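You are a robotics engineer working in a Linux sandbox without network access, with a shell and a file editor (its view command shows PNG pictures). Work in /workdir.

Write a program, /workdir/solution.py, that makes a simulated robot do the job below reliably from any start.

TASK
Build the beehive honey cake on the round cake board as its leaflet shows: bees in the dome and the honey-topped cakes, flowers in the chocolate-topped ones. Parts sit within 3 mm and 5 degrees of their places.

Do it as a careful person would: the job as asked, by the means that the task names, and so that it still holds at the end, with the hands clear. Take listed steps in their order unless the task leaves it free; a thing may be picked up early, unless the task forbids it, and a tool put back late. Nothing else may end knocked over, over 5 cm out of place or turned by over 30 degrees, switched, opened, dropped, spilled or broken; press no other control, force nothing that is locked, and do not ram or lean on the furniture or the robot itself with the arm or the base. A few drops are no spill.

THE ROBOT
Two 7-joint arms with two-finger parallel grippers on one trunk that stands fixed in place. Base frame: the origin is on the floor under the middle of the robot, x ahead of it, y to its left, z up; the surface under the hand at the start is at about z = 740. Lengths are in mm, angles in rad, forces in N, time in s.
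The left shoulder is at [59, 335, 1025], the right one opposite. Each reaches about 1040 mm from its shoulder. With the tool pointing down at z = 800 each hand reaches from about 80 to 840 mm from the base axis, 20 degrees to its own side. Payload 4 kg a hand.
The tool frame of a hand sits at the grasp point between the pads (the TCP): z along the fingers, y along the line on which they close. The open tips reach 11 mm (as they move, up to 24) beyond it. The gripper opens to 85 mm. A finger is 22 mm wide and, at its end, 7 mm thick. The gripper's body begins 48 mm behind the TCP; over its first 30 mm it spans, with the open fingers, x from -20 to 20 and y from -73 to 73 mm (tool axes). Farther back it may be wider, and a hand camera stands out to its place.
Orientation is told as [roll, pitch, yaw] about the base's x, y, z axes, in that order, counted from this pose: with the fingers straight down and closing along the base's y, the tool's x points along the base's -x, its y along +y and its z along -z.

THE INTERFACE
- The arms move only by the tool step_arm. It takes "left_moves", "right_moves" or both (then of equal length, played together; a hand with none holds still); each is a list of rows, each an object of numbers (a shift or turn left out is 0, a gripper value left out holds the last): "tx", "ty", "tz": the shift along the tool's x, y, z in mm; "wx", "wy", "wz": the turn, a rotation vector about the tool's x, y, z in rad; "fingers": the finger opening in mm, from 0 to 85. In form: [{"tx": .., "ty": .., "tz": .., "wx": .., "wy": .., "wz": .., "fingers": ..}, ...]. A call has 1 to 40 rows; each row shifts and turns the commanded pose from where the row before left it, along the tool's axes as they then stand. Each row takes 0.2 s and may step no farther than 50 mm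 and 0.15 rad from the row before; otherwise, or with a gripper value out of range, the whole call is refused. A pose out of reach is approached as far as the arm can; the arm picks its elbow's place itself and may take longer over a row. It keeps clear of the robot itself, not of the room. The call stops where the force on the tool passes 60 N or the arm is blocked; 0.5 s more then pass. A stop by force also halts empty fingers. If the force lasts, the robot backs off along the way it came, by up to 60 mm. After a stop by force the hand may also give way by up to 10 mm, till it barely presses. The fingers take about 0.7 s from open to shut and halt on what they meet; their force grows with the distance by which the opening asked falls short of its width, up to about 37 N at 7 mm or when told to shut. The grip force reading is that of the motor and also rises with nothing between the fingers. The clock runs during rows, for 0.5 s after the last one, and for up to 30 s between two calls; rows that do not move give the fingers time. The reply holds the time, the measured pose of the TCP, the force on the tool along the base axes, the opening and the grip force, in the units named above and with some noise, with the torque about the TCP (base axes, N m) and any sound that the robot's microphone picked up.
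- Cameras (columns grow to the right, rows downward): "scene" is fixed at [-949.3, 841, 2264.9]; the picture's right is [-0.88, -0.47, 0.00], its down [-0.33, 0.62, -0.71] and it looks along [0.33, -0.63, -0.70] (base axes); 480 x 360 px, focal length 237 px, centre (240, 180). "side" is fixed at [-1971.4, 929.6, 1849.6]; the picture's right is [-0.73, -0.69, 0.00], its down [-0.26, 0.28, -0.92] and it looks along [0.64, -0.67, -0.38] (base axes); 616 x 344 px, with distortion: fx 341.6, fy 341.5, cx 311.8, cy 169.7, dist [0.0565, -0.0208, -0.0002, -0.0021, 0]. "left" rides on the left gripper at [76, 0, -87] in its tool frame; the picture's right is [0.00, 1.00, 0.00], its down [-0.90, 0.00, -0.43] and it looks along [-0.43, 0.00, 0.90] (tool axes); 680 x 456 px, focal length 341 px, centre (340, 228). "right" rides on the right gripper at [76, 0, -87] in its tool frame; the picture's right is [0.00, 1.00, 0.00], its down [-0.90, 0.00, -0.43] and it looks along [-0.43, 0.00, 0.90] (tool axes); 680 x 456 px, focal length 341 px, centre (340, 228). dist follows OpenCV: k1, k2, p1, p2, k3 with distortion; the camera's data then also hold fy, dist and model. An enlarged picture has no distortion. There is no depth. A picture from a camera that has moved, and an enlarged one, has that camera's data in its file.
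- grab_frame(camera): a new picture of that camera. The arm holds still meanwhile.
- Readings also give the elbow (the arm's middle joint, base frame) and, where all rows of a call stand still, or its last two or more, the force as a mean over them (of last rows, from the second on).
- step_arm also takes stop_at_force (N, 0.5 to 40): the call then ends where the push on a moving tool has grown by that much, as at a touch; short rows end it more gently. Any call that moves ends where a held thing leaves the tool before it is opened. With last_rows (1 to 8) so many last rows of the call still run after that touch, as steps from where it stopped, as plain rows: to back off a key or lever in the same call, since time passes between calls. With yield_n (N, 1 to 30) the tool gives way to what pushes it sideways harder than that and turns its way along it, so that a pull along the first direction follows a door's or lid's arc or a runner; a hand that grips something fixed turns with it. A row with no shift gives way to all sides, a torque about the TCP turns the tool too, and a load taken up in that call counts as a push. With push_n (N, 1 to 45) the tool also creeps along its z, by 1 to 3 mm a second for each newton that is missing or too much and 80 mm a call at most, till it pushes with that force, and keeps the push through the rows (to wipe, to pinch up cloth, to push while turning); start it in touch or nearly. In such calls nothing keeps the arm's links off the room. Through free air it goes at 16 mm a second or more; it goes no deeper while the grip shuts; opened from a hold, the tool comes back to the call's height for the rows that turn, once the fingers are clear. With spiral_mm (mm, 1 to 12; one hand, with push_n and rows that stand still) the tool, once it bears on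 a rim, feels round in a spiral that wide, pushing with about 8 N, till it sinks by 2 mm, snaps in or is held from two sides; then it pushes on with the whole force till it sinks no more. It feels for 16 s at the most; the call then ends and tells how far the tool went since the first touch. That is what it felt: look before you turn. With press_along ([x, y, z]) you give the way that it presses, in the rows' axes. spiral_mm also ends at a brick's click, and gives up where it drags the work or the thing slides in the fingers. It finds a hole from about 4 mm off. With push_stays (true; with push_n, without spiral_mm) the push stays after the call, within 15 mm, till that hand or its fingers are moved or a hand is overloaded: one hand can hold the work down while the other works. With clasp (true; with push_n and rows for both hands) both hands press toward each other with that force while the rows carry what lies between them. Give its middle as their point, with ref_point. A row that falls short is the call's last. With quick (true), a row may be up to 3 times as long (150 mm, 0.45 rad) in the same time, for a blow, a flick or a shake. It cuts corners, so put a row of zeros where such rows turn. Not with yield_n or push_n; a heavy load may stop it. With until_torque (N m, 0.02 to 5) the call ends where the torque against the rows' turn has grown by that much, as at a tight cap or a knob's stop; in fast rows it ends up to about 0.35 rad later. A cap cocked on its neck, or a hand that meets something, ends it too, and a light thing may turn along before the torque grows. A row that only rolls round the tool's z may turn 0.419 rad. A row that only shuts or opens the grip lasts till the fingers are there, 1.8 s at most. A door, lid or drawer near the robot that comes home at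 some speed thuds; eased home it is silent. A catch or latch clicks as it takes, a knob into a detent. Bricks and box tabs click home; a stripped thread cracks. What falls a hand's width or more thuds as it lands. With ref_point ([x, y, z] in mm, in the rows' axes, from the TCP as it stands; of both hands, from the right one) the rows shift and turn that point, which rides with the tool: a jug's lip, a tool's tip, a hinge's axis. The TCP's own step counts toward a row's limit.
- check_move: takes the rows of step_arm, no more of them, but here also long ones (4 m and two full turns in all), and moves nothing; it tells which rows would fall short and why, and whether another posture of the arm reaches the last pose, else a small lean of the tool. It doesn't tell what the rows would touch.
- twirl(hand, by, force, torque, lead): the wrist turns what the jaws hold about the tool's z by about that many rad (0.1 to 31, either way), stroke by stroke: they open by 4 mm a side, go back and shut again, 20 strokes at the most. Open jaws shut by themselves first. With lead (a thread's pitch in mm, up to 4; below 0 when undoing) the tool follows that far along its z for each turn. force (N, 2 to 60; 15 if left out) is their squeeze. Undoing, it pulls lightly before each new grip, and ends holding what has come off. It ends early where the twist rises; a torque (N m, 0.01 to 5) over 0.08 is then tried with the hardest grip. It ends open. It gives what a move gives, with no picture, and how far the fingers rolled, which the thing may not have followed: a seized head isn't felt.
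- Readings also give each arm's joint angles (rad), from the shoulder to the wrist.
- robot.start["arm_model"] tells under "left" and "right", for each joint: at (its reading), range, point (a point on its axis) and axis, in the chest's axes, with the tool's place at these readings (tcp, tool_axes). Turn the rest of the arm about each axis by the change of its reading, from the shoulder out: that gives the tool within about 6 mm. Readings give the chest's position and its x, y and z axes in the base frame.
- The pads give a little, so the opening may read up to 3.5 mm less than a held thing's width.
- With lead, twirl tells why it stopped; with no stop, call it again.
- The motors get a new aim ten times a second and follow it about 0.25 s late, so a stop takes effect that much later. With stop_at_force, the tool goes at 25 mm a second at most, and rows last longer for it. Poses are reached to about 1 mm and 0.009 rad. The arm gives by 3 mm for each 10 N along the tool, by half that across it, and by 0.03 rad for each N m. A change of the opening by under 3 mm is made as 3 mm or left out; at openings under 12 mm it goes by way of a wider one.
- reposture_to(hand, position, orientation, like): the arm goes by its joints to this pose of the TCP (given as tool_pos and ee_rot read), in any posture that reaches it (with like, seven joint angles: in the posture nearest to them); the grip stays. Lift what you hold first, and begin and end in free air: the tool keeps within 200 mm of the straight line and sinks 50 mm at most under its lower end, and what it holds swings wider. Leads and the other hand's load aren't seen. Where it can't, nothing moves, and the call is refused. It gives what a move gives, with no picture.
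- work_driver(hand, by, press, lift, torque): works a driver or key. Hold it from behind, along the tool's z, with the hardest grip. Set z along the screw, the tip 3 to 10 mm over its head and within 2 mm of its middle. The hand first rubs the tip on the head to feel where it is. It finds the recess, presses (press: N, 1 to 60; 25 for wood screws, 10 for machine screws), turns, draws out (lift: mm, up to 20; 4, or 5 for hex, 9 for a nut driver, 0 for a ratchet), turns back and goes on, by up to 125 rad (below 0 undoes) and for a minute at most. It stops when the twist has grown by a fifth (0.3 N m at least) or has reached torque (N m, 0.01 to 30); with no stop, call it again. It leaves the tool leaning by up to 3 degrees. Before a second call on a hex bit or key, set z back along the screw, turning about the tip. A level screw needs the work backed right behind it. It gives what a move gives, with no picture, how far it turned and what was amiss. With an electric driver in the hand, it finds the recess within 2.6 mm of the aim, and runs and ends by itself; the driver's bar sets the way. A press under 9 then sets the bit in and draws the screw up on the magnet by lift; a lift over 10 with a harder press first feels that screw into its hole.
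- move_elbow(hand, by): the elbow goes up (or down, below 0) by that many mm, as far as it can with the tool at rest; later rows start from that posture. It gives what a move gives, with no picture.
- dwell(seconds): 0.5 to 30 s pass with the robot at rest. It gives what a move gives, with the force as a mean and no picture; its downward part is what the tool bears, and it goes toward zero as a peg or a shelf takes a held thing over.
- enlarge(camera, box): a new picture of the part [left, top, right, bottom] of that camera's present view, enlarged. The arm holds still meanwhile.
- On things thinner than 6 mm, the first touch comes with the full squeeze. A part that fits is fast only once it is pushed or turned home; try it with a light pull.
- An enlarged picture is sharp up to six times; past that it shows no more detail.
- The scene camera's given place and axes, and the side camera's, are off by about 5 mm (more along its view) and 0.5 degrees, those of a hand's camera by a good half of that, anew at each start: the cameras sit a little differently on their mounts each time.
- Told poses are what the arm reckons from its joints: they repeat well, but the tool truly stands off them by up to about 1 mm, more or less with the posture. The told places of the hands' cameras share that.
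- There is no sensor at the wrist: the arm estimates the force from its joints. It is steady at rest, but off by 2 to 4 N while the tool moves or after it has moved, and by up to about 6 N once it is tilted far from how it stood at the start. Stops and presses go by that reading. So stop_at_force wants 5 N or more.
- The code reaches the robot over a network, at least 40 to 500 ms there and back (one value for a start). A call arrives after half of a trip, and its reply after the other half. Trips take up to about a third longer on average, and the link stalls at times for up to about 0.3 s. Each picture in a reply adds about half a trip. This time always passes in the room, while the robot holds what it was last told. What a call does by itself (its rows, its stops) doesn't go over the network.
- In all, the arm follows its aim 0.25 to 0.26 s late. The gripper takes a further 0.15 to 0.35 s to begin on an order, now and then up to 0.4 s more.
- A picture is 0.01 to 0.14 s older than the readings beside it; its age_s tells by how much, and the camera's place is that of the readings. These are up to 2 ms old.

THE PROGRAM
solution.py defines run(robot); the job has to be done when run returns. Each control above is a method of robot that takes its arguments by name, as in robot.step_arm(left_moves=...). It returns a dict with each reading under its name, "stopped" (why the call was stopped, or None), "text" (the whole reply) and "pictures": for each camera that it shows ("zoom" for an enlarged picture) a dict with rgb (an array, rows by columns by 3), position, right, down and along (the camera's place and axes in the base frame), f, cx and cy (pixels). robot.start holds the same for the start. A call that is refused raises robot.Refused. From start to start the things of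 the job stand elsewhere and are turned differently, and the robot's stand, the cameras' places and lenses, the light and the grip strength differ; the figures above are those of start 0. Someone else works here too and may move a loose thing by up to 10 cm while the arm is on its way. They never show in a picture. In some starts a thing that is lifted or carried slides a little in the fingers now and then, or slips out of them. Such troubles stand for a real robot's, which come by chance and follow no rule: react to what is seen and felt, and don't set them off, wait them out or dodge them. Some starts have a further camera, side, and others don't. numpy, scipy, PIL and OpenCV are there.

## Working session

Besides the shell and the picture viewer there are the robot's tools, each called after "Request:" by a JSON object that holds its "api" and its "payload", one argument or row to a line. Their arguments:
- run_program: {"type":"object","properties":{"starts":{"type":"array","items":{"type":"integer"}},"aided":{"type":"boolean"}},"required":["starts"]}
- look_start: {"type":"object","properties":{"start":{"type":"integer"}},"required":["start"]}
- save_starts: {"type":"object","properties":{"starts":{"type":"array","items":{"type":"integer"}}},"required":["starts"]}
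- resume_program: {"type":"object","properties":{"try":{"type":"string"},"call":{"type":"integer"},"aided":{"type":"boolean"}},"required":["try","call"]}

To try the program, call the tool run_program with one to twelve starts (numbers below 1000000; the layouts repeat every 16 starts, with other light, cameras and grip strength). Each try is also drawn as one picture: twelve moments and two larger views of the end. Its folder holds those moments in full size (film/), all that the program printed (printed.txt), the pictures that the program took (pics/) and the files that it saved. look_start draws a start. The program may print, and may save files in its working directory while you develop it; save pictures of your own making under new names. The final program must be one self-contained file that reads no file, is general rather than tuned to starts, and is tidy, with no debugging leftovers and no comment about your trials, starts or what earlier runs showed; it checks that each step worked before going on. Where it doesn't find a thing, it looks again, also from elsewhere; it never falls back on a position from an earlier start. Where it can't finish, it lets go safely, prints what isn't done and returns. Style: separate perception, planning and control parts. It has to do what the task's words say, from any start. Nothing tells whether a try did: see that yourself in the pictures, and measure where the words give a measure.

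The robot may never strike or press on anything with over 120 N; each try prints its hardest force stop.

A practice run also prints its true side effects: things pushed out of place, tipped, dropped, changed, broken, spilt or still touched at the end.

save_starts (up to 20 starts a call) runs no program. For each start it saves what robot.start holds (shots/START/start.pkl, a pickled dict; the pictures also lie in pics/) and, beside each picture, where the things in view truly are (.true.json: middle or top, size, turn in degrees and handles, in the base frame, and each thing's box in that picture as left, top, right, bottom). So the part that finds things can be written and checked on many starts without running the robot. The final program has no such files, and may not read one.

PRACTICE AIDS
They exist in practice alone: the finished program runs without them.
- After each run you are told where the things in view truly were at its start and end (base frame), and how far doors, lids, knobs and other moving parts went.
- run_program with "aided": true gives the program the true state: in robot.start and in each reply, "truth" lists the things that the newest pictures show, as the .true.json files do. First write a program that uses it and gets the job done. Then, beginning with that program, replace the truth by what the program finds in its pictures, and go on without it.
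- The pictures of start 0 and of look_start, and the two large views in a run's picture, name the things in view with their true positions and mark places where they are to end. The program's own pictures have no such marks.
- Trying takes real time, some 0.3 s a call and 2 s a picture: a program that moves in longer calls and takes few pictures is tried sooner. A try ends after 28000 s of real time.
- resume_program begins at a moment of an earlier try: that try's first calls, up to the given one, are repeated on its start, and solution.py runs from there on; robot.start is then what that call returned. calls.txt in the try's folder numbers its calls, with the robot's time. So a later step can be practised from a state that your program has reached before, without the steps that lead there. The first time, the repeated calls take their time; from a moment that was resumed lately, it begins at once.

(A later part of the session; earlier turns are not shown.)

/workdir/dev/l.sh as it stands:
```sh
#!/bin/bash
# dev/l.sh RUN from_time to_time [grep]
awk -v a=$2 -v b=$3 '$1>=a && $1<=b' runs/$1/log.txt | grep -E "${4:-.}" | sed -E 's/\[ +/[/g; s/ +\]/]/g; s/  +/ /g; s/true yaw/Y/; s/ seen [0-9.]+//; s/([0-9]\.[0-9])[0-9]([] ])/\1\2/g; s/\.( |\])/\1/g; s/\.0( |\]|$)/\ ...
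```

```bash
cd /workdir; for s in 22 28 45 62; do echo == $s; dev/l.sh 022_start$s 0 9999 | grep -B1 -E 'MISHAP|STUDY|INSPECT|None|Error' | grep -v '^--' | cut -c1-170 | sed -E 's/ c[0-9]+ / /; s/sugar //g; s/stopped in //'; done
```

```text
== 22
 257 lowered off [-0 -0.1 -0.5] F [-1.2 0.8 2.6] gap 82.7 grip 0.2
 259 MISHAP row 3 (right hand): the held thing left the tool
 281 lowered off [0.3 -0 0.1] F [-1.7 0 2.4] gap 65.5 grip 0.1
 283 MISHAP row 3 (right hand): the held thing left the tool
 306 lowered off [-0 0 -0] F [-0.6 -0.3 1.3] gap 48.1 grip 0.1
 309 MISHAP row 3 (right hand): the held thing left the tool
 362 lowered off [-0.4 0.2 1.1] F [-0.1 -0.4 0.3] gap 52.5 grip 0.2
 365 MISHAP row 3 (left hand): the held thing left the tool
 483 lowered off [0.2 -0.6 -0.4] F [-0.4 -0.6 -1] gap 52 grip 0
 486 MISHAP row 3 (left hand): the held thing left the tool
 562 p125 bee [380 -0.2 747] yaw 51.9 tilt 90.1 q 0.9 d [0 -0.3 0] ERR [0.4 -0.6 0] Y 44 tilt 90 foot 738
 562 MISHAP the bee isn't where it was
 570 p126 bee [379.5 0.1 747] yaw 52.2 tilt 89.6 q 0.9 d [-0.4 0.5 0] ERR [-0.1 -0.1 -0] Y 44 tilt 90 foot 738
 570 STUDY p126 0s bee [380 -0 747] [379.5 0.1 747] yaw 51.2 tilt 90 q 0.9 ERR [-0.1 -0.1 -0] Y 44 tilt 90 foot 738
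 728 p152 bee [640.6 -59.7 747] yaw -126.8 tilt 90 q 0.9 d [0.7 0.3 0] ERR [-0.5 0.7 0] Y -134 tilt 90 foot 738
 728 MISHAP the bee isn't where it was
 735 p153 bee [640.4 -59.7 747] yaw -126.5 tilt 89.5 q 0.9 d [-0.2 -0 0] ERR [-0.7 0.7 -0.1] Y -134 tilt 90 foot 738
 735 STUDY p153 0s bee [641 -60 747] [640.3 -59.7 747] yaw -126.3 tilt 89.7 q 0.9 ERR [-0.8 0.6 -0] Y -134 tilt 90 foot 738
 828 p169 bee [555.2 190.7 798] yaw 19.1 tilt 0.8 q 0.9 d [-0.1 0.6 0] ERR [0.2 -0.3 0.4] Y 19 tilt 1 foot 774
 828 MISHAP the bee isn't where it was
 837 p170 bee [555.5 191.1 798] yaw 18.8 tilt 1.4 q 0.9 d [0.2 0.4 0] ERR [0.4 0.1 0.4] Y 19 tilt 1 foot 774
 837 STUDY p170 0s bee [555 191 798] [555.6 190.6 798] yaw 19.2 tilt 1.5 q 0.9 ERR [0.5 -0.4 0.4] Y 19 tilt 1 foot 774
 947 p192 board NONE ERR [-0.7 0.4 0] Y -89 tilt 0 foot 740
 947 MISHAP the board isn't where it was
 951 p194 board [636.4 147.7 766] yaw -88.6 tilt 0 q 0.7 d [0.2 0.4 0] ERR [-0.5 0.8 0] Y -89 tilt 0 foot 740
 951 STUDY p193 0s board [636 147 766] [636.5 147.4 766] yaw -88.6 tilt 0 q 0.5 ERR [-0.5 0.4 0] Y -89 tilt 0 foot 740
1039 p209 bee [458.2 17.1 747] yaw 7.7 tilt 89.9 q 0.9 d [-1.7 -2.8 0] ERR [-97.8 -167.2 -44] Y -88 tilt 1 foot 774
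1039 MISHAP the bee isn't where it was
1049 p210 bee [458.2 18.2 747] yaw 6.8 tilt 91.7 q 0.9 d [-0 1.1 0] ERR [-97.7 -166.1 -43.8] Y -88 tilt 1 foot 774
1049 STUDY p210 0s bee [458 17 747] [458.2 17.6 747] yaw 7.1 tilt 90.1 q 0.9 ERR [-97.7 -166.7 -44] Y -88 tilt 1 foot 774
1165 p241 flo [558.3 99.6 802] yaw 127.8 tilt 0.2 q 0.9 d [-0.4 -0.5 0] ERR [-76.1 -135.8 0.3] Y -160 tilt 0 foot 775
1165 INSPECT 0.6/0.4 0.5/0 0.6/0 0.5/0 0.4/0 0.1/0 0.5/0 1.0/0.4 1.1/0.5 1.4/0.1 0.4/0.3 2.5/0.3 0.8/0.1 0.2/1.5 0.0/2 0.4/1.1 0.4/1 0.4/0.4 0.6/0.6 0.7/0.4
== 28
 128 p47 doorway l NONE ERR [-41.6 84.8 0] Y -89 tilt 0 foot 740
 128 MISHAP the doorway layer isn't where it was
 136 p49 doorway l NONE ERR [-41.6 84.8 0] Y -89 tilt 0 foot 740
 136 STUDY p48 1s doorway l [456 509 740] NONE ERR [-41.6 84.8 0] Y -89 tilt 0 foot 740
 148 p52 doorway l [499 424.6 740] yaw -91 tilt 0 q 1 d [-0.2 0.1 0] ERR [1 0.6 0] Y -89 tilt 0 foot 740
 148 STUDY p52 0s doorway l [499 424 740] [499 424.5 740] yaw -91 tilt 0 q 1 ERR [1.1 0.6 0] Y -89 tilt 0 foot 740
 306 p88 board [605 100 766] yaw -90 tilt 0 q 0.9 d [0 -0.1 0] ERR [0.1 0.1 0] Y -90 tilt 0 foot 740
 308 MISHAP row 6 (right hand): the held thing left the tool
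 690 p152 bee [381.1 159.6 747] yaw 164.9 tilt 89.5 q 0.9 d [1.1 -0.3 0] ERR [0.6 0.5 -0.1] Y 157 tilt 90 foot 738
 690 MISHAP the bee isn't where it was
 695 p153 bee [380.6 159.5 747] yaw 165 tilt 89.8 q 0.9 d [-0.5 -0.1 0] ERR [0.1 0.5 -0] Y 157 tilt 90 foot 738
 695 STUDY p153 0s bee [381 160 747] [380.6 159.4 747] yaw 164.9 tilt 90 q 0.9 ERR [0 0.3 -0] Y 157 tilt 90 foot 738
 779 p169 bee [421 2.2 747] yaw 57.7 tilt 89.8 q 0.9 d [1.1 2.3 0] ERR [0.9 -0.2 -0] Y 67 tilt 90 foot 738
 779 MISHAP the bee isn't where it was
 788 p170 bee [420.8 2.6 747] yaw 55.8 tilt 89.6 q 0.9 d [-0.2 0.3 0] ERR [0.7 0.1 -0] Y 67 tilt 90 foot 738
 788 STUDY p170 0s bee [421 2 747] [420.8 2.5 747] yaw 55.8 tilt 89.9 q 0.9 ERR [0.7 0 -0] Y 67 tilt 90 foot 738
 977 p211 flo [525.2 54.6 802] yaw -18.8 tilt 0 q 0.9 d [0.5 0.3 0] ERR [-0 -0.6 0.3] Y -163 tilt 0 foot 775
 977 INSPECT 0.4/0.1 0.3/0 0.3/0 0.2/0 0.3/0 0.5/0 0.4/0 0.2/0.2 0.9/0.1 0.5/0.3 0.4/0.2 0.6/0.1 0.8/0.3 0.5/1.5 0.2/3 0.2/0.7 0.1/1.8 0.3/0.6 0.6/0.3 0.2/0.8
== 45
 255 lowered off [0.2 -0.2 0.8] F [0.3 2.8 0.4] gap 82.3 grip 0
 258 MISHAP row 3 (right hand): the held thing left the tool
 349 lowered off [-0.1 0.2 0.1] F [-1.2 1.9 -1.3] gap 52.4 grip 0.1
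 351 MISHAP row 3 (left hand): the held thing left the tool
 726 p142 bee [567.1 14 798] yaw -146.2 tilt 0.2 q 0.8 d [-1.2 -0.2 0] ERR [0.2 -0 0.4] Y -146 tilt 0 foot 774
 726 MISHAP the bee isn't where it was
 734 p143 bee [567.2 13.6 798] yaw -145.1 tilt 0.4 q 0.8 d [0.1 -0.3 0] ERR [0.2 -0.3 0.4] Y -146 tilt 0 foot 774
 734 STUDY p143 0s bee [567 14 798] [567 13.8 798] yaw -145.6 tilt 0.7 q 0.8 ERR [0.1 -0.1 0.4] Y -146 tilt 0 foot 774
 788 p154 bee [636 -117.4 747] yaw 31.9 tilt 90.1 q 0.9 d [-4 2.6 0] ERR [0.3 -0.3 0] Y 24 tilt 90 foot 738
 788 MISHAP the bee isn't where it was
 799 p155 bee [635.9 -116.4 747] yaw 31.6 tilt 93 q 0.9 d [-0.1 0.9 0] ERR [0.2 0.6 0.3] Y 24 tilt 90 foot 738
 799 STUDY p155 0s bee [636 -117 747] [636 -116.9 747] yaw 31.7 tilt 90.3 q 0.9 ERR [0.3 0.1 0] Y 24 tilt 90 foot 738
 947 gap asked 20.7 is 20.7 force 27.6
 948 MISHAP row 2 (left hand): the held thing left the tool
 950 p179 held None NONE ERR [-6.6 21.7 60.4] Y -84 tilt 73 foot 728
 952 gap asked 30.2 is 30.5 force 0.1
 952 MISHAP the flower isn't where it was
 969 p183 flo NONE ERR [-92.7 -208.2 -41.7] Y 54 tilt 0 foot 775
 969 STUDY p182 3s flo [554 -150 760] [549 -150.4 747.5] yaw 6.2 tilt 76 q 0.7 ERR [-90.3 -199.9 -44.8] Y 54 tilt 0 foot 775
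 975 p184 flo NONE ERR [-90.3 -199.9 -44.8] Y 54 tilt 0 foot 775
 975 MISHAP the flower isn't where it was
 988 p186 flo [548.3 -150.4 747.5] yaw 7.7 tilt 76.2 q 0.6 d [-0.7 0 0] ERR [-90.9 -199.9 -44.7] Y 54 tilt 0 foot 775
 988 STUDY p185 3s flo [549 -150 748] [548.9 -150 747.2] yaw 29.6 tilt 78.1 q 0.7 ERR [-90.3 -199.4 -44.5] Y 54 tilt 0 foot 775
1020 p191 flo NONE ERR [-158.5 0.5 0.3] Y 54 tilt 0 foot 775
1020 MISHAP the flower isn't where it was
1029 p193 flo NONE ERR [-158.5 0.5 0.3] Y 54 tilt 0 foot 775
1029 STUDY p192 3s flo [489 59 802] [488.5 57.8 802.4] yaw -164.6 tilt 14.4 q 0.6 ERR [-160.5 -2.9 1.2] Y 54 tilt 0 foot 775
1042 gap asked 20.8 is 20.7 force 28.3
1043 MISHAP row 3 (left hand): the held thing left the tool
1045 p196 held None NONE ERR [-161 -1.7 51.1] Y 54 tilt 0 foot 775
1047 gap asked 30.3 is 30.8 force 0
1047 MISHAP the flower isn't where it was
1068 p200 flo [491.3 58.8 798] yaw 52.9 tilt 13.1 q 0.8 d [1.2 -2.9 0] ERR [-157.7 0.4 -3.6] Y 54 tilt 0 foot 775
1068 STUDY p199 3s flo [490 62 798] NONE ERR [-156.1 3.8 -3.7] Y 54 tilt 0 foot 775
1174 detect p234 10s ('missing', [])
1174 PLAN flower [724 -836 750] 0s None
1190 PLAN flower [724 -836 750] 0s None
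1190 FILL 19 flower False
1190 PLAN flower [724 -836 750] 0s None
== 62
 255 lowered off [0.2 0.7 0] F [1.1 1 1.1] gap 66 grip 0.1
 257 MISHAP row 3 (right hand): the held thing left the tool
 325 gap asked 39.6 is 34.8 force 17
 326 MISHAP row 2 (right hand): the held thing left the tool
 398 gap asked 39.6 is 36.3 force 21
 398 MISHAP row 2 (left hand): the held thing left the tool
 421 lowered off [0.2 0.7 -0.4] F [1.8 0.3 0.1] gap 51.9 grip 0.1
 423 MISHAP row 3 (left hand): the held thing left the tool
 483 lowered off [0.9 -0.1 0.8] F [-3.3 -0.3 0.2] gap 51.9 grip 0.2
 486 MISHAP row 3 (left hand): the held thing left the tool
 644 p140 bee [462.2 -102.4 747] yaw 96.7 tilt 87.7 q 0.9 d [2.2 -2.4 0] ERR [0.6 0.6 -0.3] Y 89 tilt 90 foot 738
 644 MISHAP the bee isn't where it was
 650 p141 bee [462.2 -102.3 747] yaw 97.6 tilt 89.9 q 0.9 d [-0 0 0] ERR [0.6 0.7 -0] Y 89 tilt 90 foot 738
 650 STUDY p141 0s bee [462 -102 747] [462 -102.5 747] yaw 97.3 tilt 90 q 0.9 ERR [0.4 0.6 0] Y 89 tilt 90 foot 738
 803 p167 bee [576.3 194.2 798] yaw 95.3 tilt 0.6 q 0.9 d [-0.5 0.7 0] 
 803 MISHAP the bee isn't where it was
 808 p168 bee [576.5 194.1 798] yaw 95 tilt 1.1 q 0.9 d [0.1 -0.1 0] 
 808 STUDY p168 0s bee [576 194 798] [576.1 194.2 798] yaw 95.1 tilt 1.3 q 0.9 
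 954 p204 flo [577 104.6 802] yaw 54.4 tilt 0.4 q 0.9 d [0.1 -0.1 0] ERR [0.6 0.3 0.3] Y 126 tilt 0 foot 775
 954 INSPECT 0.5/1 0.5/0 0.4/0 0.8/0 0.5/0 0.3/0 0.2/0 1.0/0.3 1.0/0.4 2.5/1.5 0.5/0.3 0.9/0.5 1.1/0 0.3/0.7 0.1/1.5 0.2/1.4 0.6/2.7 0.4/0.3 0.2/0.4 0.6/0.5
```

```bash
cd /workdir; python3 -m dev.g 022_start22 022_start28 022_start45 022_start62 | grep -v -E "doorway|wide|medium"; dev/l.sh 022_start22 1095 9999 'board|choc|honey' | cut -d' ' -f3- | sed -E 's/ tilt 0//g; s/foot.*//' | head -14; dev/l.sh 022_start62 900 9999 'board|choc|honey' | cut -d' ' -f3- | sed -E 's/ tilt 0//g; s/foot.*//'| tail -13 | head -8; dev/l.sh 022_start45 935 950 | cut -d' ' -f3-; python3 -m dev.ev 022_start45 3 178 179 183 191 193 200
```

```text
022_start22
  narrow la +1.1/1
  solid lay -0.4/3
  dome +0.4/1
  honey-top -0.9/4 +0.7/1 -1.1/6 -1.1/6 -0.3/2
  chocolate -1.1/5 +1.2/2 -1.1/6
  sugar bee +1.6/14 +1.7/9 +1.5/10 +1.9/9 +1.5/4 +0.1/2 +1.7/9 +1.8/9 +1.6/5 +1.9/10 +1.5/14 +1.9/6 +1.5/12 +1.7/4 +1.9/9
  sugar flo +1.4/4 +1.4/3 +1.4/4
022_start28
  narrow la +1.2/2
  solid lay +1.2/3
  dome +1.2/2
  honey-top +1.6/2 +1.6/2 +0.8/3
  chocolate +1.6/3 +1.6/3 +1.2/3
  sugar bee +1.5/2 +1.4/8 +1.6/2 +1.4/2 +1.7/4 +1.6/2 +1.9/4 +1.5/2 +2.3/3 +1.4/2
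  sugar flo +1.7/3 +1.7/2 +1.8/2
022_start45
  narrow la +0.4/1
  solid lay -0.9/4
  dome +0.4/2
  honey-top +0.7/2 -0.4/5 -0.4/4
  chocolate -0.7/4 -0.7/5 -0.4/4 -0.7/5
  sugar bee +1.5/6 +1.3/2 +1.4/5 +1.3/4 +1.5/5 +1.9/18 +1.3/3 +1.5/6 +1.3/4
  sugar flo +1.4/6 +1.5/6 +0.0/28! +1.3/4 -0.1/28!
022_start62
  narrow la -0.3/2
  solid lay +0.8/1
  dome -0.4/3
  honey-top -4.8/17! +0.0/2 -3.3/21! +1.1/2
  chocolate +0.0/4 +0.9/1 -0.9/4 +0.9/2
  sugar bee +1.7/4 +1.5/5 +1.6/4 +1.7/13 +1.5/4 +1.7/14 +2.0/15 +1.5/4 +2.0/4
  sugar flo +1.7/4 +1.7/3 +1.7/4
p219 honey-top [714.2 195 760] yaw 91.8 q 0.9 d [-0.1 0.3 0] ERR [-0.8 0 0] Y -149 
p220 honey-top [715 194 760] yaw 92.6 q 0.8 d [0.8 -0.9 0] ERR [0 -0.9 0] Y -149 
p224 honey-top [714.8 194.7 760] yaw 90.7 q 0.7 d [-0.2 0.7 0] ERR [-0.2 -0.3 0] Y -149 
p225 honey-top [714.6 195.3 760] yaw 91.5 q 0.8 d [-0.2 0.6 0] ERR [-0.3 0.4 0] Y -149 
p227 board [636.3 147.1 766] yaw -88.6 q 0.5 d [0.1 0.1 0] ERR [-0.7 0.2 0] Y -89 
p230 board [636.3 146.8 766] yaw -88.6 q 0.6 d [0 -0.3 0] ERR [-0.6 -0.1 0] Y -89 
p231 honey-top [715 194.5 760] yaw 91.1 q 0.6 d [0.3 -0.8 0] ERR [0 -0.5 0] Y -149 
p232 board [636.7 148 766] yaw -88.3 q 0.6 d [0.4 1.2 0] ERR [-0.3 1 0] Y -89 
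p233 honey-top [638.5 57.6 760] yaw 91.2 q 1 d [-0.5 0.2 0] ERR [0.5 0.7 0] Y -89 
p234 board [636.5 147.9 766] yaw -88.7 q 0.6 d [-0.1 -0.1 0] ERR [-0.4 0.9 0] Y -89 
p235 honey-top [555.3 191.6 760] yaw 31.4 q 1 d [-0.4 -0 0] ERR [-0.7 0.6 0] Y -89 
p236 board [636.3 147.5 766] yaw -88.4 q 0.6 d [-0.3 -0.3 0] ERR [-0.7 0.6 0] Y -89 
p237 chocolate [716 104.5 760] yaw 31.2 q 1 d [0 0.7 0] ERR [0.1 0.5 0] Y -89 
p238 board [636.1 146.8 766] yaw -88.8 q 0.9 d [-0.2 -0.7 0] ERR [-0.9 -0.2 0] Y -89 
c581 p190 board [655.4 149.9 766] yaw -90 q 0.5 d [0.2 -0.1 0] ERR [0.4 -0.1 0] Y -90 
c585 p193 board [655.1 149.6 766] yaw -90 q 0.7 d [-0.3 -0.2 0] ERR [0.1 -0.3 0] Y -90 
c586 p194 honey-top [733 195.4 760] yaw 150.3 q 0.6 d [0.9 0.6 0] ERR [0 -0.5 0] Y -30 
c588 p195 board [655.2 149.8 766] yaw -90 q 0.7 d [0.1 0.2 0] ERR [0.2 -0.2 0] Y -90 
c589 p196 honey-top [656.1 59.2 760] yaw 30.4 q 0.6 d [0.3 -0.3 0] ERR [0.1 0.2 0] Y -30 
c591 p197 board [655.4 150.2 766] yaw -90.2 q 0.6 d [0.2 0.4 0] ERR [0.4 0.2 0] Y -90 
c592 p198 honey-top [576.4 194.7 757.8] yaw 91.3 q 0.7 d [-0.2 1.3 0] ERR [0.4 0.8 -2.2] Y 91 
c594 p199 board [655.3 149.7 766] yaw -89.9 q 0.9 d [-0.1 -0.5 0] ERR [0.4 -0.3 0] Y -90 
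c513 p177 sugar flo [548.7 -120.1 767.7] yaw 14.4 tilt 1.6 q 0.9 d [-0.1 -0.1 0] ERR [0.7 -0.1 0] Y 87 tilt 1 foot 740
c515 p178 sugar flo [548.5 -120.1 767.7] yaw 14.4 tilt 1.6 q 0.9 d [-0.2 0 0] ERR [0.6 -0.1 0] Y 87 tilt 1 foot 740
c518 lowered off [-0.2 0 -0.1] F [-0.7 0.9 -0.2] gap 30 grip 0.2
c519 gap asked 20.7 is 20.7 force 27.6
c520 MISHAP stopped in row 2 (left hand): the held thing left the tool
c522 p179 held None NONE ERR [-6.6 21.7 60.4] Y -84 tilt 73 foot 728
```

View /workdir/view/a.png

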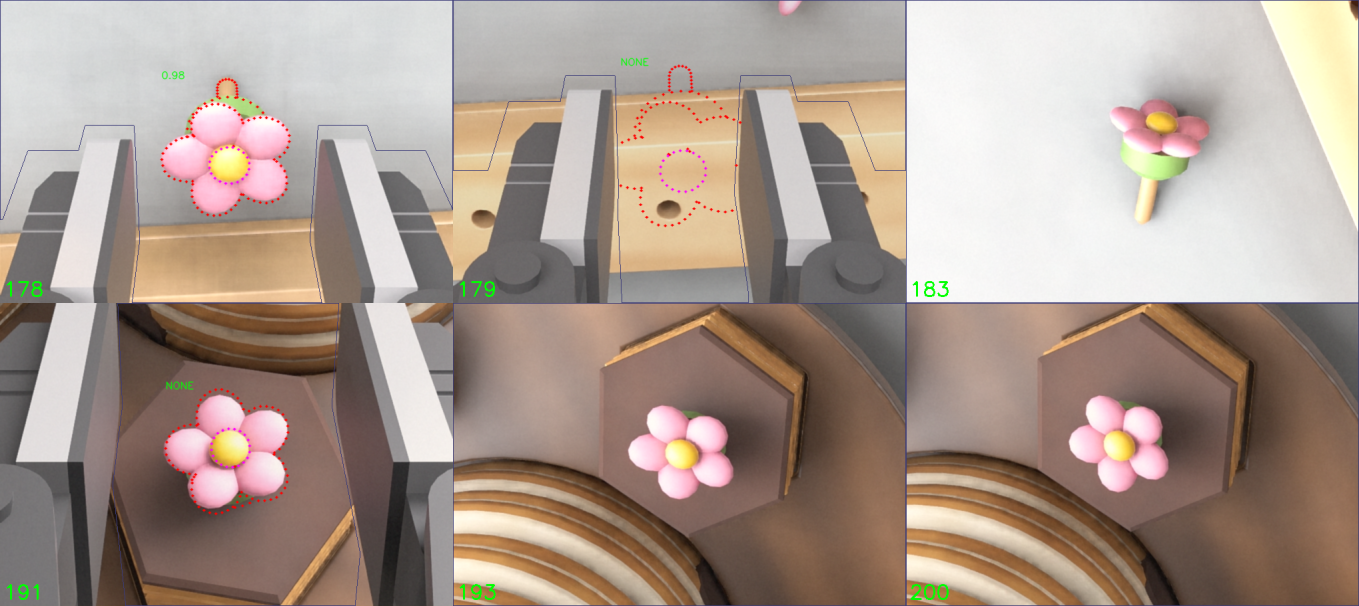

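```bash
cd /workdir; wc -l src/*.py; cat src/00_geometry.py src/10_kit.py src/15_hand.py
```

```text
   109 src/00_geometry.py
   312 src/10_kit.py
    62 src/15_hand.py
   258 src/20_vision.py
   175 src/25_detect.py
   161 src/27_track.py
    66 src/30_arm_model.py
   147 src/32_world.py
   233 src/34_steps.py
   146 src/40_control.py
   158 src/44_hands.py
   267 src/50_job.py
  2094 total
"""Builds the beehive honey cake on its board, in the order of the leaflet.

The file has six parts: geometry, the kit, perception, planning, control and the job.
Lengths are in mm, angles in rad, forces in N; poses are 4 x 4 matrices in the base frame.
"""
import copy
import itertools
from collections import Counter, namedtuple
from contextlib import suppress
from dataclasses import dataclass, replace

import cv2
import numpy as np
from scipy.spatial import ConvexHull, cKDTree
from scipy.spatial.transform import Rotation

# ======================================================================================
# Geometry
# ======================================================================================

X, Y, Z = np.eye(3)
TAU = 2 * np.pi
DEGREE = TAU / 360
norm = np.linalg.norm
inv = np.linalg.inv


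def unit(vectors):
    vectors = np.asarray(vectors, float)
    return vectors / np.maximum(norm(vectors, axis=-1, keepdims=True), 1e-12)


def spin(vector):
    """Rotation matrix of a rotation vector."""
    return cv2.Rodrigues(np.asarray(vector, float))[0]


def spin_vector(rotation):
    return Rotation.from_matrix(rotation[:3, :3]).as_rotvec()


def frame(position=(0, 0, 0), rotation=np.eye(3)):
    pose = np.eye(4)
    pose[:3, :3], pose[:3, 3] = rotation, position
    return pose


def level(position, yaw=0.0):
    return frame(position, spin(yaw * Z))


def shifted(pose, shift):
    return frame(pose[:3, 3] + shift, pose[:3, :3])


def apply(pose, points):
    return np.asarray(points, float) @ pose[:3, :3].T + pose[:3, 3]


def wrap(angle, period=TAU):
    return (angle + period / 2) % period - period / 2


def heading(angles):
    """Level unit vectors at these angles from the x axis."""
    angles = np.asarray(angles, float)
    return np.stack([np.cos(angles), np.sin(angles), np.zeros_like(angles)], -1)


def around(count):
    return np.arange(count) * TAU / count


def swing(source, target):
    """Rotation vector of the shortest turn from one direction to another."""
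    axis = np.cross(source, target)
    return unit(axis) * np.arctan2(norm(axis), source @ target)


def tilt_of(pose):
    return np.arccos(np.clip(pose[2, 2], -1, 1))


def yaw_of(pose):
    """The part of a pose's rotation that is a turn about z."""
    return np.arctan2(pose[1, 0] - pose[0, 1], pose[0, 0] + pose[1, 1])


def flat_distance(a, b):
    return norm(np.asarray(a)[..., :2] - np.asarray(b)[..., :2], axis=-1)


def corners(xs, ys, zs):
    return np.array(list(itertools.product(xs, ys, zs)), float)


def glide(start, end, stride, turns=0, via=None):
    """Poses from start to end in steps no longer than the stride, optionally by way of a point.
    The z axis swings the short way; the twist about it gets that many extra turns."""
    lean = swing(start[:3, 2], end[:3, 2])
    twist = yaw_of((spin(lean) @ start[:3, :3]).T @ end[:3, :3]) + turns * TAU
    points = np.array([start[:3, 3], start[:3, 3] if via is None else via, end[:3, 3]])
    run = np.r_[0, np.cumsum(norm(np.diff(points, axis=0), axis=1) + 1e-6)]
    count = int(max(run[-1] / stride, np.hypot(norm(lean), twist) / 0.14)) + 1
    return [frame([np.interp(share * run[-1], run, values) for values in points.T],
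                  spin(share * lean) @ start[:3, :3] @ spin(share * twist * Z))
            for share in np.arange(1, count + 1) / count]


# ======================================================================================
# The kit: shapes of the parts, the board, the rack and the hand
# ======================================================================================

TABLE = 740.0
BOARD_HEIGHT, POCKET_CIRCLE, POCKET_DEPTH = 26, 91, 6
RACK_HEIGHT, RACK_HOLES = 24, np.outer(np.arange(-3, 4), 45 * X)

# Tones of a picture in which outlines are sought; ANY stands for a step of any colour.
BRIGHT, ORANGE, PURPLE, WARM, ANY = range(5)

Outline = namedtuple("Outline", "points tangents falling tones")


class Piece:
    """A convex, one-coloured piece of a shape. Its tone is above (sign 1) or below
    (sign -1) that of what surrounds it. A flat piece faces up. Pieces that blend show no
    outline against one another."""

    def __init__(self, vertices, tone=None, sign=1, samples=40, blends=False):
        self.vertices, self.tone, self.sign, self.samples = vertices, tone, sign, samples
        self.centre, self.blends = vertices.mean(0), blends
        self.flat = np.ptp(vertices[:, 2]) < 1e-6
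        if not self.flat:
            self.faces = np.unique(ConvexHull(vertices).equations.round(4), axis=0)

    def outline(self, eye):
        along = unit(self.centre - eye)
        across = unit(np.cross(along, np.eye(3)[np.argmin(abs(along))]))
        rays = self.vertices - eye
        image = rays @ np.c_[across, np.cross(along, across)] / (rays @ along)[:, None]
        hull = cv2.convexHull(np.float32(1000 * image), returnPoints=False).ravel()
        loop = np.r_[hull, hull[0]]
        run = np.r_[0, np.cumsum(norm(np.diff(image[loop], axis=0), axis=1))]
        at = np.interp((np.arange(self.samples) + 0.5) / self.samples * run[-1],
                       run, np.arange(len(loop)))
        first, second = (self.vertices[loop[at.astype(int) + i]] for i in (0, 1))
        points = first + (at % 1)[:, None] * (second - first)
        return Outline(points, unit(second - first), self.sign * unit(points - self.centre),
                       np.full(self.samples, self.tone))

    def hides(self, points, eye):
        """Which of the points have this piece between them and the eye."""
        start = points @ self.faces[:, :3].T + self.faces[:, 3] + 0.15
        slope = self.faces[:, :3] @ eye + self.faces[:, 3] + 0.15 - start
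        crossing = -start / np.where(slope == 0, 1e-9, slope)
        enter = np.where(slope < 0, crossing, 0).max(1)
        leave = np.where(slope >= 0, crossing, 1).min(1)
        return np.maximum(enter, 0) < np.minimum(leave, 1)


class Shape:
    WAYS = unit(np.vstack([Z, -Z, *(heading(around(24)) + rise * Z
                                    for rise in (-1.7, -0.6, 0, 0.6, 1.7))]))

    def __init__(self, *pieces):
        self.pieces = pieces
        self.cloud = cloud = np.vstack([piece.vertices for piece in pieces])
        self.reach = norm(cloud, axis=1).max()
        self.extents = (self.WAYS @ cloud.T).max(1)
        self.hull = Piece(cloud[np.unique(np.argmax(self.WAYS @ cloud.T, axis=1))])
        self.squash = np.eye(4)

    def pinched(self, tool, share):
        """The shape as a hand at that pose in its frame narrows it, to that share of its width."""
        shape = copy.copy(self)
        shape.squash = tool @ np.diag([1, share, 1, 1]) @ inv(tool)
        return shape

    def distance(self, pose, points):
        """How far points lie outside the shape's hull."""
        return (apply(inv(pose), points) @ self.WAYS.T - self.extents).max(-1)

    def outline(self, pose, eye):
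        """The outlines seen from the eye, in the base frame."""
        pose = pose @ self.squash
        eye = apply(inv(pose), eye)
        drawn = [piece for piece in self.pieces if piece.tone is not None]
        points, tangents, falling, tones = map(
            np.concatenate, zip(*(piece.outline(eye) for piece in drawn)))
        counts = [piece.samples for piece in drawn]
        owners = np.repeat([-1 if piece.flat else self.pieces.index(piece) for piece in drawn],
                           counts)
        seen = np.repeat([not piece.flat or unit(eye - piece.centre)[2] > 0.3
                          for piece in drawn], counts)
        beyond = points + np.repeat([[piece.blends] for piece in drawn], counts, 0) * (points - eye)
        for index, piece in enumerate(self.pieces):
            others = seen & (owners >= 0) & (owners != index)
            if not piece.flat and others.any():
                seen[others] = ~piece.hides((beyond if piece.blends else points)[others], eye)
        turn = pose[:3, :3].T
        return Outline(apply(pose, points[seen]), tangents[seen] @ turn, falling[seen] @ turn,
                       tones[seen])


def lathe(*profile, sides=72):
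    """Vertices of a solid of revolution from its (radius, z) profile."""
    return np.vstack([radius * heading(around(sides)) + z * Z for radius, z in profile])


def hexagon(*profile):
    """Vertices of a six-sided solid with flats facing x, from its (apothem, z) profile."""
    return np.vstack([apothem / np.cos(TAU / 12) * heading(around(6) + TAU / 12) + z * Z
                      for apothem, z in profile])


def ellipsoid(radius, half_length, start=-1.0, end=1.0):
    """Vertices of the slice of an ellipsoid round z between two shares of its half length."""
    low, high = np.arcsin([start, end])
    latitudes = np.linspace(low, high, 2 + int((high - low) / 0.35))
    return lathe(*zip(radius * np.cos(latitudes), half_length * np.sin(latitudes)), sides=18)


def rests(height, yaws=(0.0,), lie=np.eye(3)):
    """Poses in which a thing rests on a surface, with its origin at that height."""
    return [frame(height * Z, spin(yaw * Z) @ lie) for yaw in yaws]


@dataclass(eq=False)
class Kind:
    """A sort of thing. Cakes have their origin under their middle, toppers in their head,
    the board and the rack in the middle of their top."""
    name: str
    shape: Shape
    radius: float
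    height: float            # of the top over the origin
    cue: Piece               # its rough outline from above, as it rests on a surface
    rests: list
    count: int = 1
    folds: int = 0           # its symmetry about z; 0 if it is round
    bore: float = 0.0        # radius of a ring's hole
    tip: float = 0.0         # depth of a topper's point under the origin
    seat: float = 0.0        # height of a topper's origin over the mouth of its hole
    waist: float = 0.0       # height at which a cake is gripped
    bite: float = 5.5        # how far the pads reach below the point that they grip
    squeeze: float = 4.4     # how far the opening asked falls short of its width

    @property
    def middle(self):
        return (0 if self.tip else self.height / 2) * Z

    @property
    def held_inside(self):
        """Whether it is a ring too wide for the fingers to span."""
        return self.radius > 40

    @property
    def shows_yaw(self):
        """Whether its outline tells how it is turned."""
        return bool(self.folds and not self.bore)

    @property
    def yaws(self):
        """The turns about z that leave it looking the same."""
        return around(self.folds or 24)


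def deviation(kind, pose, wanted):
    """How far (mm) and by what angle a part's pose is off another, given its symmetry."""
    local = inv(wanted) @ pose
    twist = wrap(yaw_of(local), TAU / kind.folds) if kind.folds else 0.0
    return norm(apply(local, kind.middle) - kind.middle), np.hypot(tilt_of(local), twist)


def within(limits, kind, pose, wanted):
    return np.less(deviation(kind, pose, wanted), limits).all()


def layer(name, radius, bore=0.0, folds=0):
    pieces = [Piece(lathe((radius - 1.05, 14.35), (radius - 2.4, 16)), BRIGHT, samples=60),
              Piece(lathe((radius - 1, 0), (radius, 2), (radius, 12.5), sides=24))]
    if bore:
        pieces.append(Piece(lathe((bore - 0.12, 15.8)), BRIGHT, -1, 60))
    return Kind(name, Shape(*pieces), radius, 16, Piece(lathe((radius - 1, 15)), BRIGHT, 1, 120),
                rests(0), folds=folds, bore=bore, waist=8, squeeze=4.4 if bore else 5.6)


def dome():
    arc = np.linspace(0, 1.32, 9)
    skin = lathe((19.3, 0), (20, 2), *zip(20 * np.cos(arc), 8 + 14.15 * np.sin(arc)), sides=48)
    shape = Shape(Piece(skin, ANY, samples=60), Piece(lathe((4.15, 21.7)), BRIGHT, -1, 16),
                  Piece(lathe((2.73, 20.1)), BRIGHT, -1, 16))
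    return Kind("dome", shape, 20, 22, Piece(lathe((20.5, 10)), ORANGE, 1, 60), rests(0),
                waist=5.5, bite=3.5, squeeze=4)


def comb(name, tone):
    shape = Shape(Piece(hexagon((21.66, 29), (21.66, 30.65), (20.35, 32)), tone, samples=72),
                  Piece(hexagon((21.6, 0), (21.6, 28)), ANY, samples=48, blends=True),
                  Piece(hexagon((3.95, 31.8)), BRIGHT, -1, 18))
    return Kind(name, shape, 22, 32, Piece(lathe((23, 30)), tone, 1, 60),
                rests(0, around(36)[:6]), count=3, folds=6, waist=19, bite=10)


def stick(top, tip):
    return Piece(lathe((2, top), (2, 1.5 - tip), (0.8, -tip), sides=16), ANY, samples=44)


def bee():
    lengthwise = spin(TAU / 4 * Y).T
    borders = np.array([-11.45, -9.3, -7.6, -2.93, -0.4, 2.26, 4.7, 8.83, 11.45]) / 11.45
    pieces = [Piece(ellipsoid(6.92, 11.45, start, end) @ lengthwise,
                    *((BRIGHT, -1) if i % 2 else (ORANGE, 1)), samples=14)
              for i, (start, end) in enumerate(zip(borders, borders[1:]))]
    wing = apply(frame((-1.75, 3.65, 8.1), spin(-0.254 * Z) @ spin(0.27 * Y) @ spin(0.574 * X)),
                 ellipsoid(1, 1) * (6.12, 3.33, 0.7))
    pieces += [Piece(wing * (1, side, 1), ANY, samples=36) for side in (1, -1)]
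    lying = [pose for side in (1, -1) for pose in rests(7, around(16), spin(side * TAU / 4 * X))]
    return Kind("sugar bee", Shape(*pieces, stick(-6, 23.8)), 11.5, 10.5,
                Piece(lathe((8.5, 8)), ORANGE), lying + rests(24, around(12)),
                count=4, folds=1, tip=24, seat=6, squeeze=1.5)


def flower():
    petal = apply(frame(6.82 * X, spin(-0.2 * Y)), ellipsoid(1, 1) * (5.12, 4.54, 2.44))
    pieces = [Piece(petal @ spin(yaw * Z), ANY, samples=26, blends=True) for yaw in around(5)]
    pieces += [Piece(ellipsoid(3.52, 2.35) + 1.93 * Z, ORANGE, samples=20),
               Piece(lathe((7.7, -1.5), (7.7, -8.66), (5, -10.5), sides=24), ANY, samples=36)]
    lying = [pose for roll in (0, TAU / 10)
             for pose in rests(10, around(16), spin(72 * DEGREE * Y) @ spin(roll * Z))]
    return Kind("sugar flower", Shape(*pieces, stick(-10, 27.7)), 11.2, 4,
                Piece(lathe((10, 27.5)), PURPLE), rests(27.7, around(20)[:4]) + lying,
                count=3, folds=5, tip=27.7, seat=10, bite=6.5, squeeze=1.5)


def board():
    rim = lathe((125.1, -BOARD_HEIGHT), (126.1, -24), (126.1, -1), (125.1, 0), sides=120)
    shape = Shape(Piece(rim, WARM, samples=90), Piece(lathe((60.2, -0.6)), BRIGHT, -1, 72),
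                  *(Piece(hexagon((23.3, -1.2)) + POCKET_CIRCLE * way, BRIGHT, -1, 36)
                    for way in heading(around(6))))
    return Kind("board", shape, 126, 0, Piece(lathe((128, 20)), WARM, 1, 160),
                rests(BOARD_HEIGHT, np.arange(-120, -60, 3) * DEGREE), folds=6)


def rack():
    sides = (-155, 155), (-19, 19)
    shape = Shape(Piece(corners(*sides, (0,)), ORANGE, samples=90),
                  Piece(corners(*sides, (-RACK_HEIGHT, 0))),
                  *(Piece(lathe((2.4, 0), sides=16) + hole, BRIGHT, -1, 12) for hole in RACK_HOLES))
    return Kind("rack", shape, 155, 0, Piece(corners(*sides, (RACK_HEIGHT,)), ORANGE, 1, 160),
                rests(RACK_HEIGHT, np.arange(-4, 5) * DEGREE), folds=2)


DOORWAY = layer("doorway layer", 58, 30, folds=1)
LAYERS = [DOORWAY, layer("widest plain layer", 55, 27), layer("wide layer", 50, 23),
          layer("medium layer", 44, 19), layer("narrow layer", 37, 14), layer("solid layer", 29)]
HONEY, CHOCOLATE = comb("honey-topped cake", ORANGE), comb("chocolate-topped cake", PURPLE)
DOME, BEE, FLOWER, BOARD, RACK = dome(), bee(), flower(), board(), rack()
KINDS = [BOARD, RACK, *LAYERS, HONEY, CHOCOLATE, DOME, BEE, FLOWER]


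@dataclass(eq=False)
class Thing:
    kind: Kind
    pose: np.ndarray
    base: "Thing" = None     # what it was put on or into; None on the table
    studied: bool = False    # whether its doorway was seen since it last moved
    lost: bool = False       # whether it has to be searched for

    @property
    def position(self):
        return self.pose[:3, 3]

    @property
    def hull(self):
        return apply(self.pose, self.kind.shape.hull.vertices)

    @property
    def top(self):
        return apply(self.pose, self.kind.height * Z)

    @property
    def floor(self):
        """The height of what it rests on."""
        return TABLE if self.base is None else self.base.top[2]

    def hides(self, points, eye):
        back = inv(self.pose)
        return self.kind.shape.hull.hides(apply(back, points), apply(back, eye))

    @property
    def in_hole(self):
        """Whether it is a topper that sits in the hole of a cake."""
        return bool(self.kind.tip and self.base and tilt_of(self.pose) < 0.2
                    and norm(self.position - self.base.top - self.kind.seat * Z) < 4)


@dataclass(eq=False)
class Place:
    """Where the leaflet wants a part, in the board's frame, and the part chosen for it."""
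    kind: Kind
    point: np.ndarray
    below: "Place" = None
    part: Thing = None


def leaflet():
    """All places in the leaflet's order: the hive from the bottom up, the honey-topped cakes,
    the chocolate-topped ones, the bees and the flowers. All parts are turned like the board."""
    def atop(place, kind):
        return Place(kind, place.point + (place.kind.height + kind.seat) * Z, place)

    hive = [Place(DOORWAY, -POCKET_DEPTH * Z)]
    for kind in (*LAYERS[1:], DOME):
        hive.append(atop(hive[-1], kind))
    honeys, chocolates = ([Place(kind, POCKET_CIRCLE * heading(angle * DEGREE) - POCKET_DEPTH * Z)
                           for angle in angles]
                          for kind, angles in ((HONEY, (120, 0, 240)), (CHOCOLATE, (60, 180, 300))))
    return [*hive, *honeys, *chocolates, *(atop(cake, BEE) for cake in (hive[-1], *honeys)),
            *(atop(cake, FLOWER) for cake in chocolates)]


FULL_GAP = 85.0
POINTING_DOWN = np.diag([-1.0, 1.0, -1.0])


def fingertip(gap):
    """How far the fingertips reach beyond the TCP at an opening."""
    return np.interp(gap, (0, 15, 30, 45, 60, 72, 85), (24.3, 24.2, 23.4, 21.7, 18.9, 15.7, 11))


def pad_shape(gap):
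    """Both pads in the tool frame, as they look, with their rounded ends."""
    end = fingertip(gap) + 0.7
    profile = [(6 + 5 * np.cos(angle), end - 5 + 5 * np.sin(angle))
               for angle in np.linspace(0, TAU / 4, 6)] + [(11, end - 37)]
    pad = np.vstack([corners((-x, x), gap / 2 + np.array([0.15, 6.75]), (z,)) for x, z in profile])
    return Shape(*(Piece(pad * (1, side, 1), ANY, samples=80) for side in (1, -1)))


def finger_hulls(gap):
    """Convex point sets, in the tool frame, that cover the gripper in its own camera's view."""
    tip, half = fingertip(gap), gap / 2
    finger = [corners((-11, 11), (half, half + 7), (tip - 38, tip + 1)),
              corners((-10, 10), (half + 6, half + 15), (tip - 38, tip - 5)),
              np.vstack([corners((-20, 20), (half - 2, half + 18), (tip - 54, tip - 36)),
                         corners((-20, 20), (4, 22), (-82, -70))]),
              np.vstack([corners((-15, 15), (half + 10, half + 33), (tip - 60, tip - 42)),
                         corners((-15, 15), (45, 75), (-85, -80))])]
    palm = corners((-20, 20), (-42, 42), (-75, -50))
    return [palm] + [points * (1, side, 1) for points in finger for side in (1, -1)]


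def both_sides(balls):
    return np.vstack([balls, np.array(balls) * (1, -1, 1, 1)])


def pad_balls(gap):
    """Balls (x, y, z, radius) in the tool frame that cover the ends of the fingers."""
    tip, half = fingertip(gap), gap / 2
    return both_sides([(x, half + 3.5, tip - 3.5, 3.5) for x in (-7.5, -2.5, 2.5, 7.5)]
                      + [(x, half + 6.5, tip - up, 7) for x in (-4, 4) for up in (12, 22, 32)])


def body_balls(gap):
    """Balls that cover the rest of the hand, its camera and the wrist."""
    tip, half = fingertip(gap), gap / 2
    links = [(x, half + out, tip - up, 14) for x in (-6, 6) for out, up in ((8, 50), (19, 56))]
    palm = [(0, 34 + half / 2, -56, 19), (0, 55, -80, 20), (0, 20, -70, 24), (57, 24, -152, 30)]
    return np.vstack([both_sides(links + palm),
                      [(83, 0, -98, 24), (52, 0, -108, 24), (-38, 0, -99, 23), (0, 0, -100, 36),
                       (0, 0, -135, 42), (0, 0, -180, 48), (0, 0, -240, 52), (0, 0, -310, 60)]])


def hand_balls(gap):
    return np.vstack([pad_balls(gap), body_balls(gap)])


def pad_bottom(tools, gaps):
    """The height of the pads' lowest corner at these tool poses."""
    x, y, z, height = np.moveaxis(tools[..., 2, :], -1, 0)
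    return height + fingertip(gaps) * z - 11 * abs(x) - (gaps / 2 + 11) * abs(y)
```

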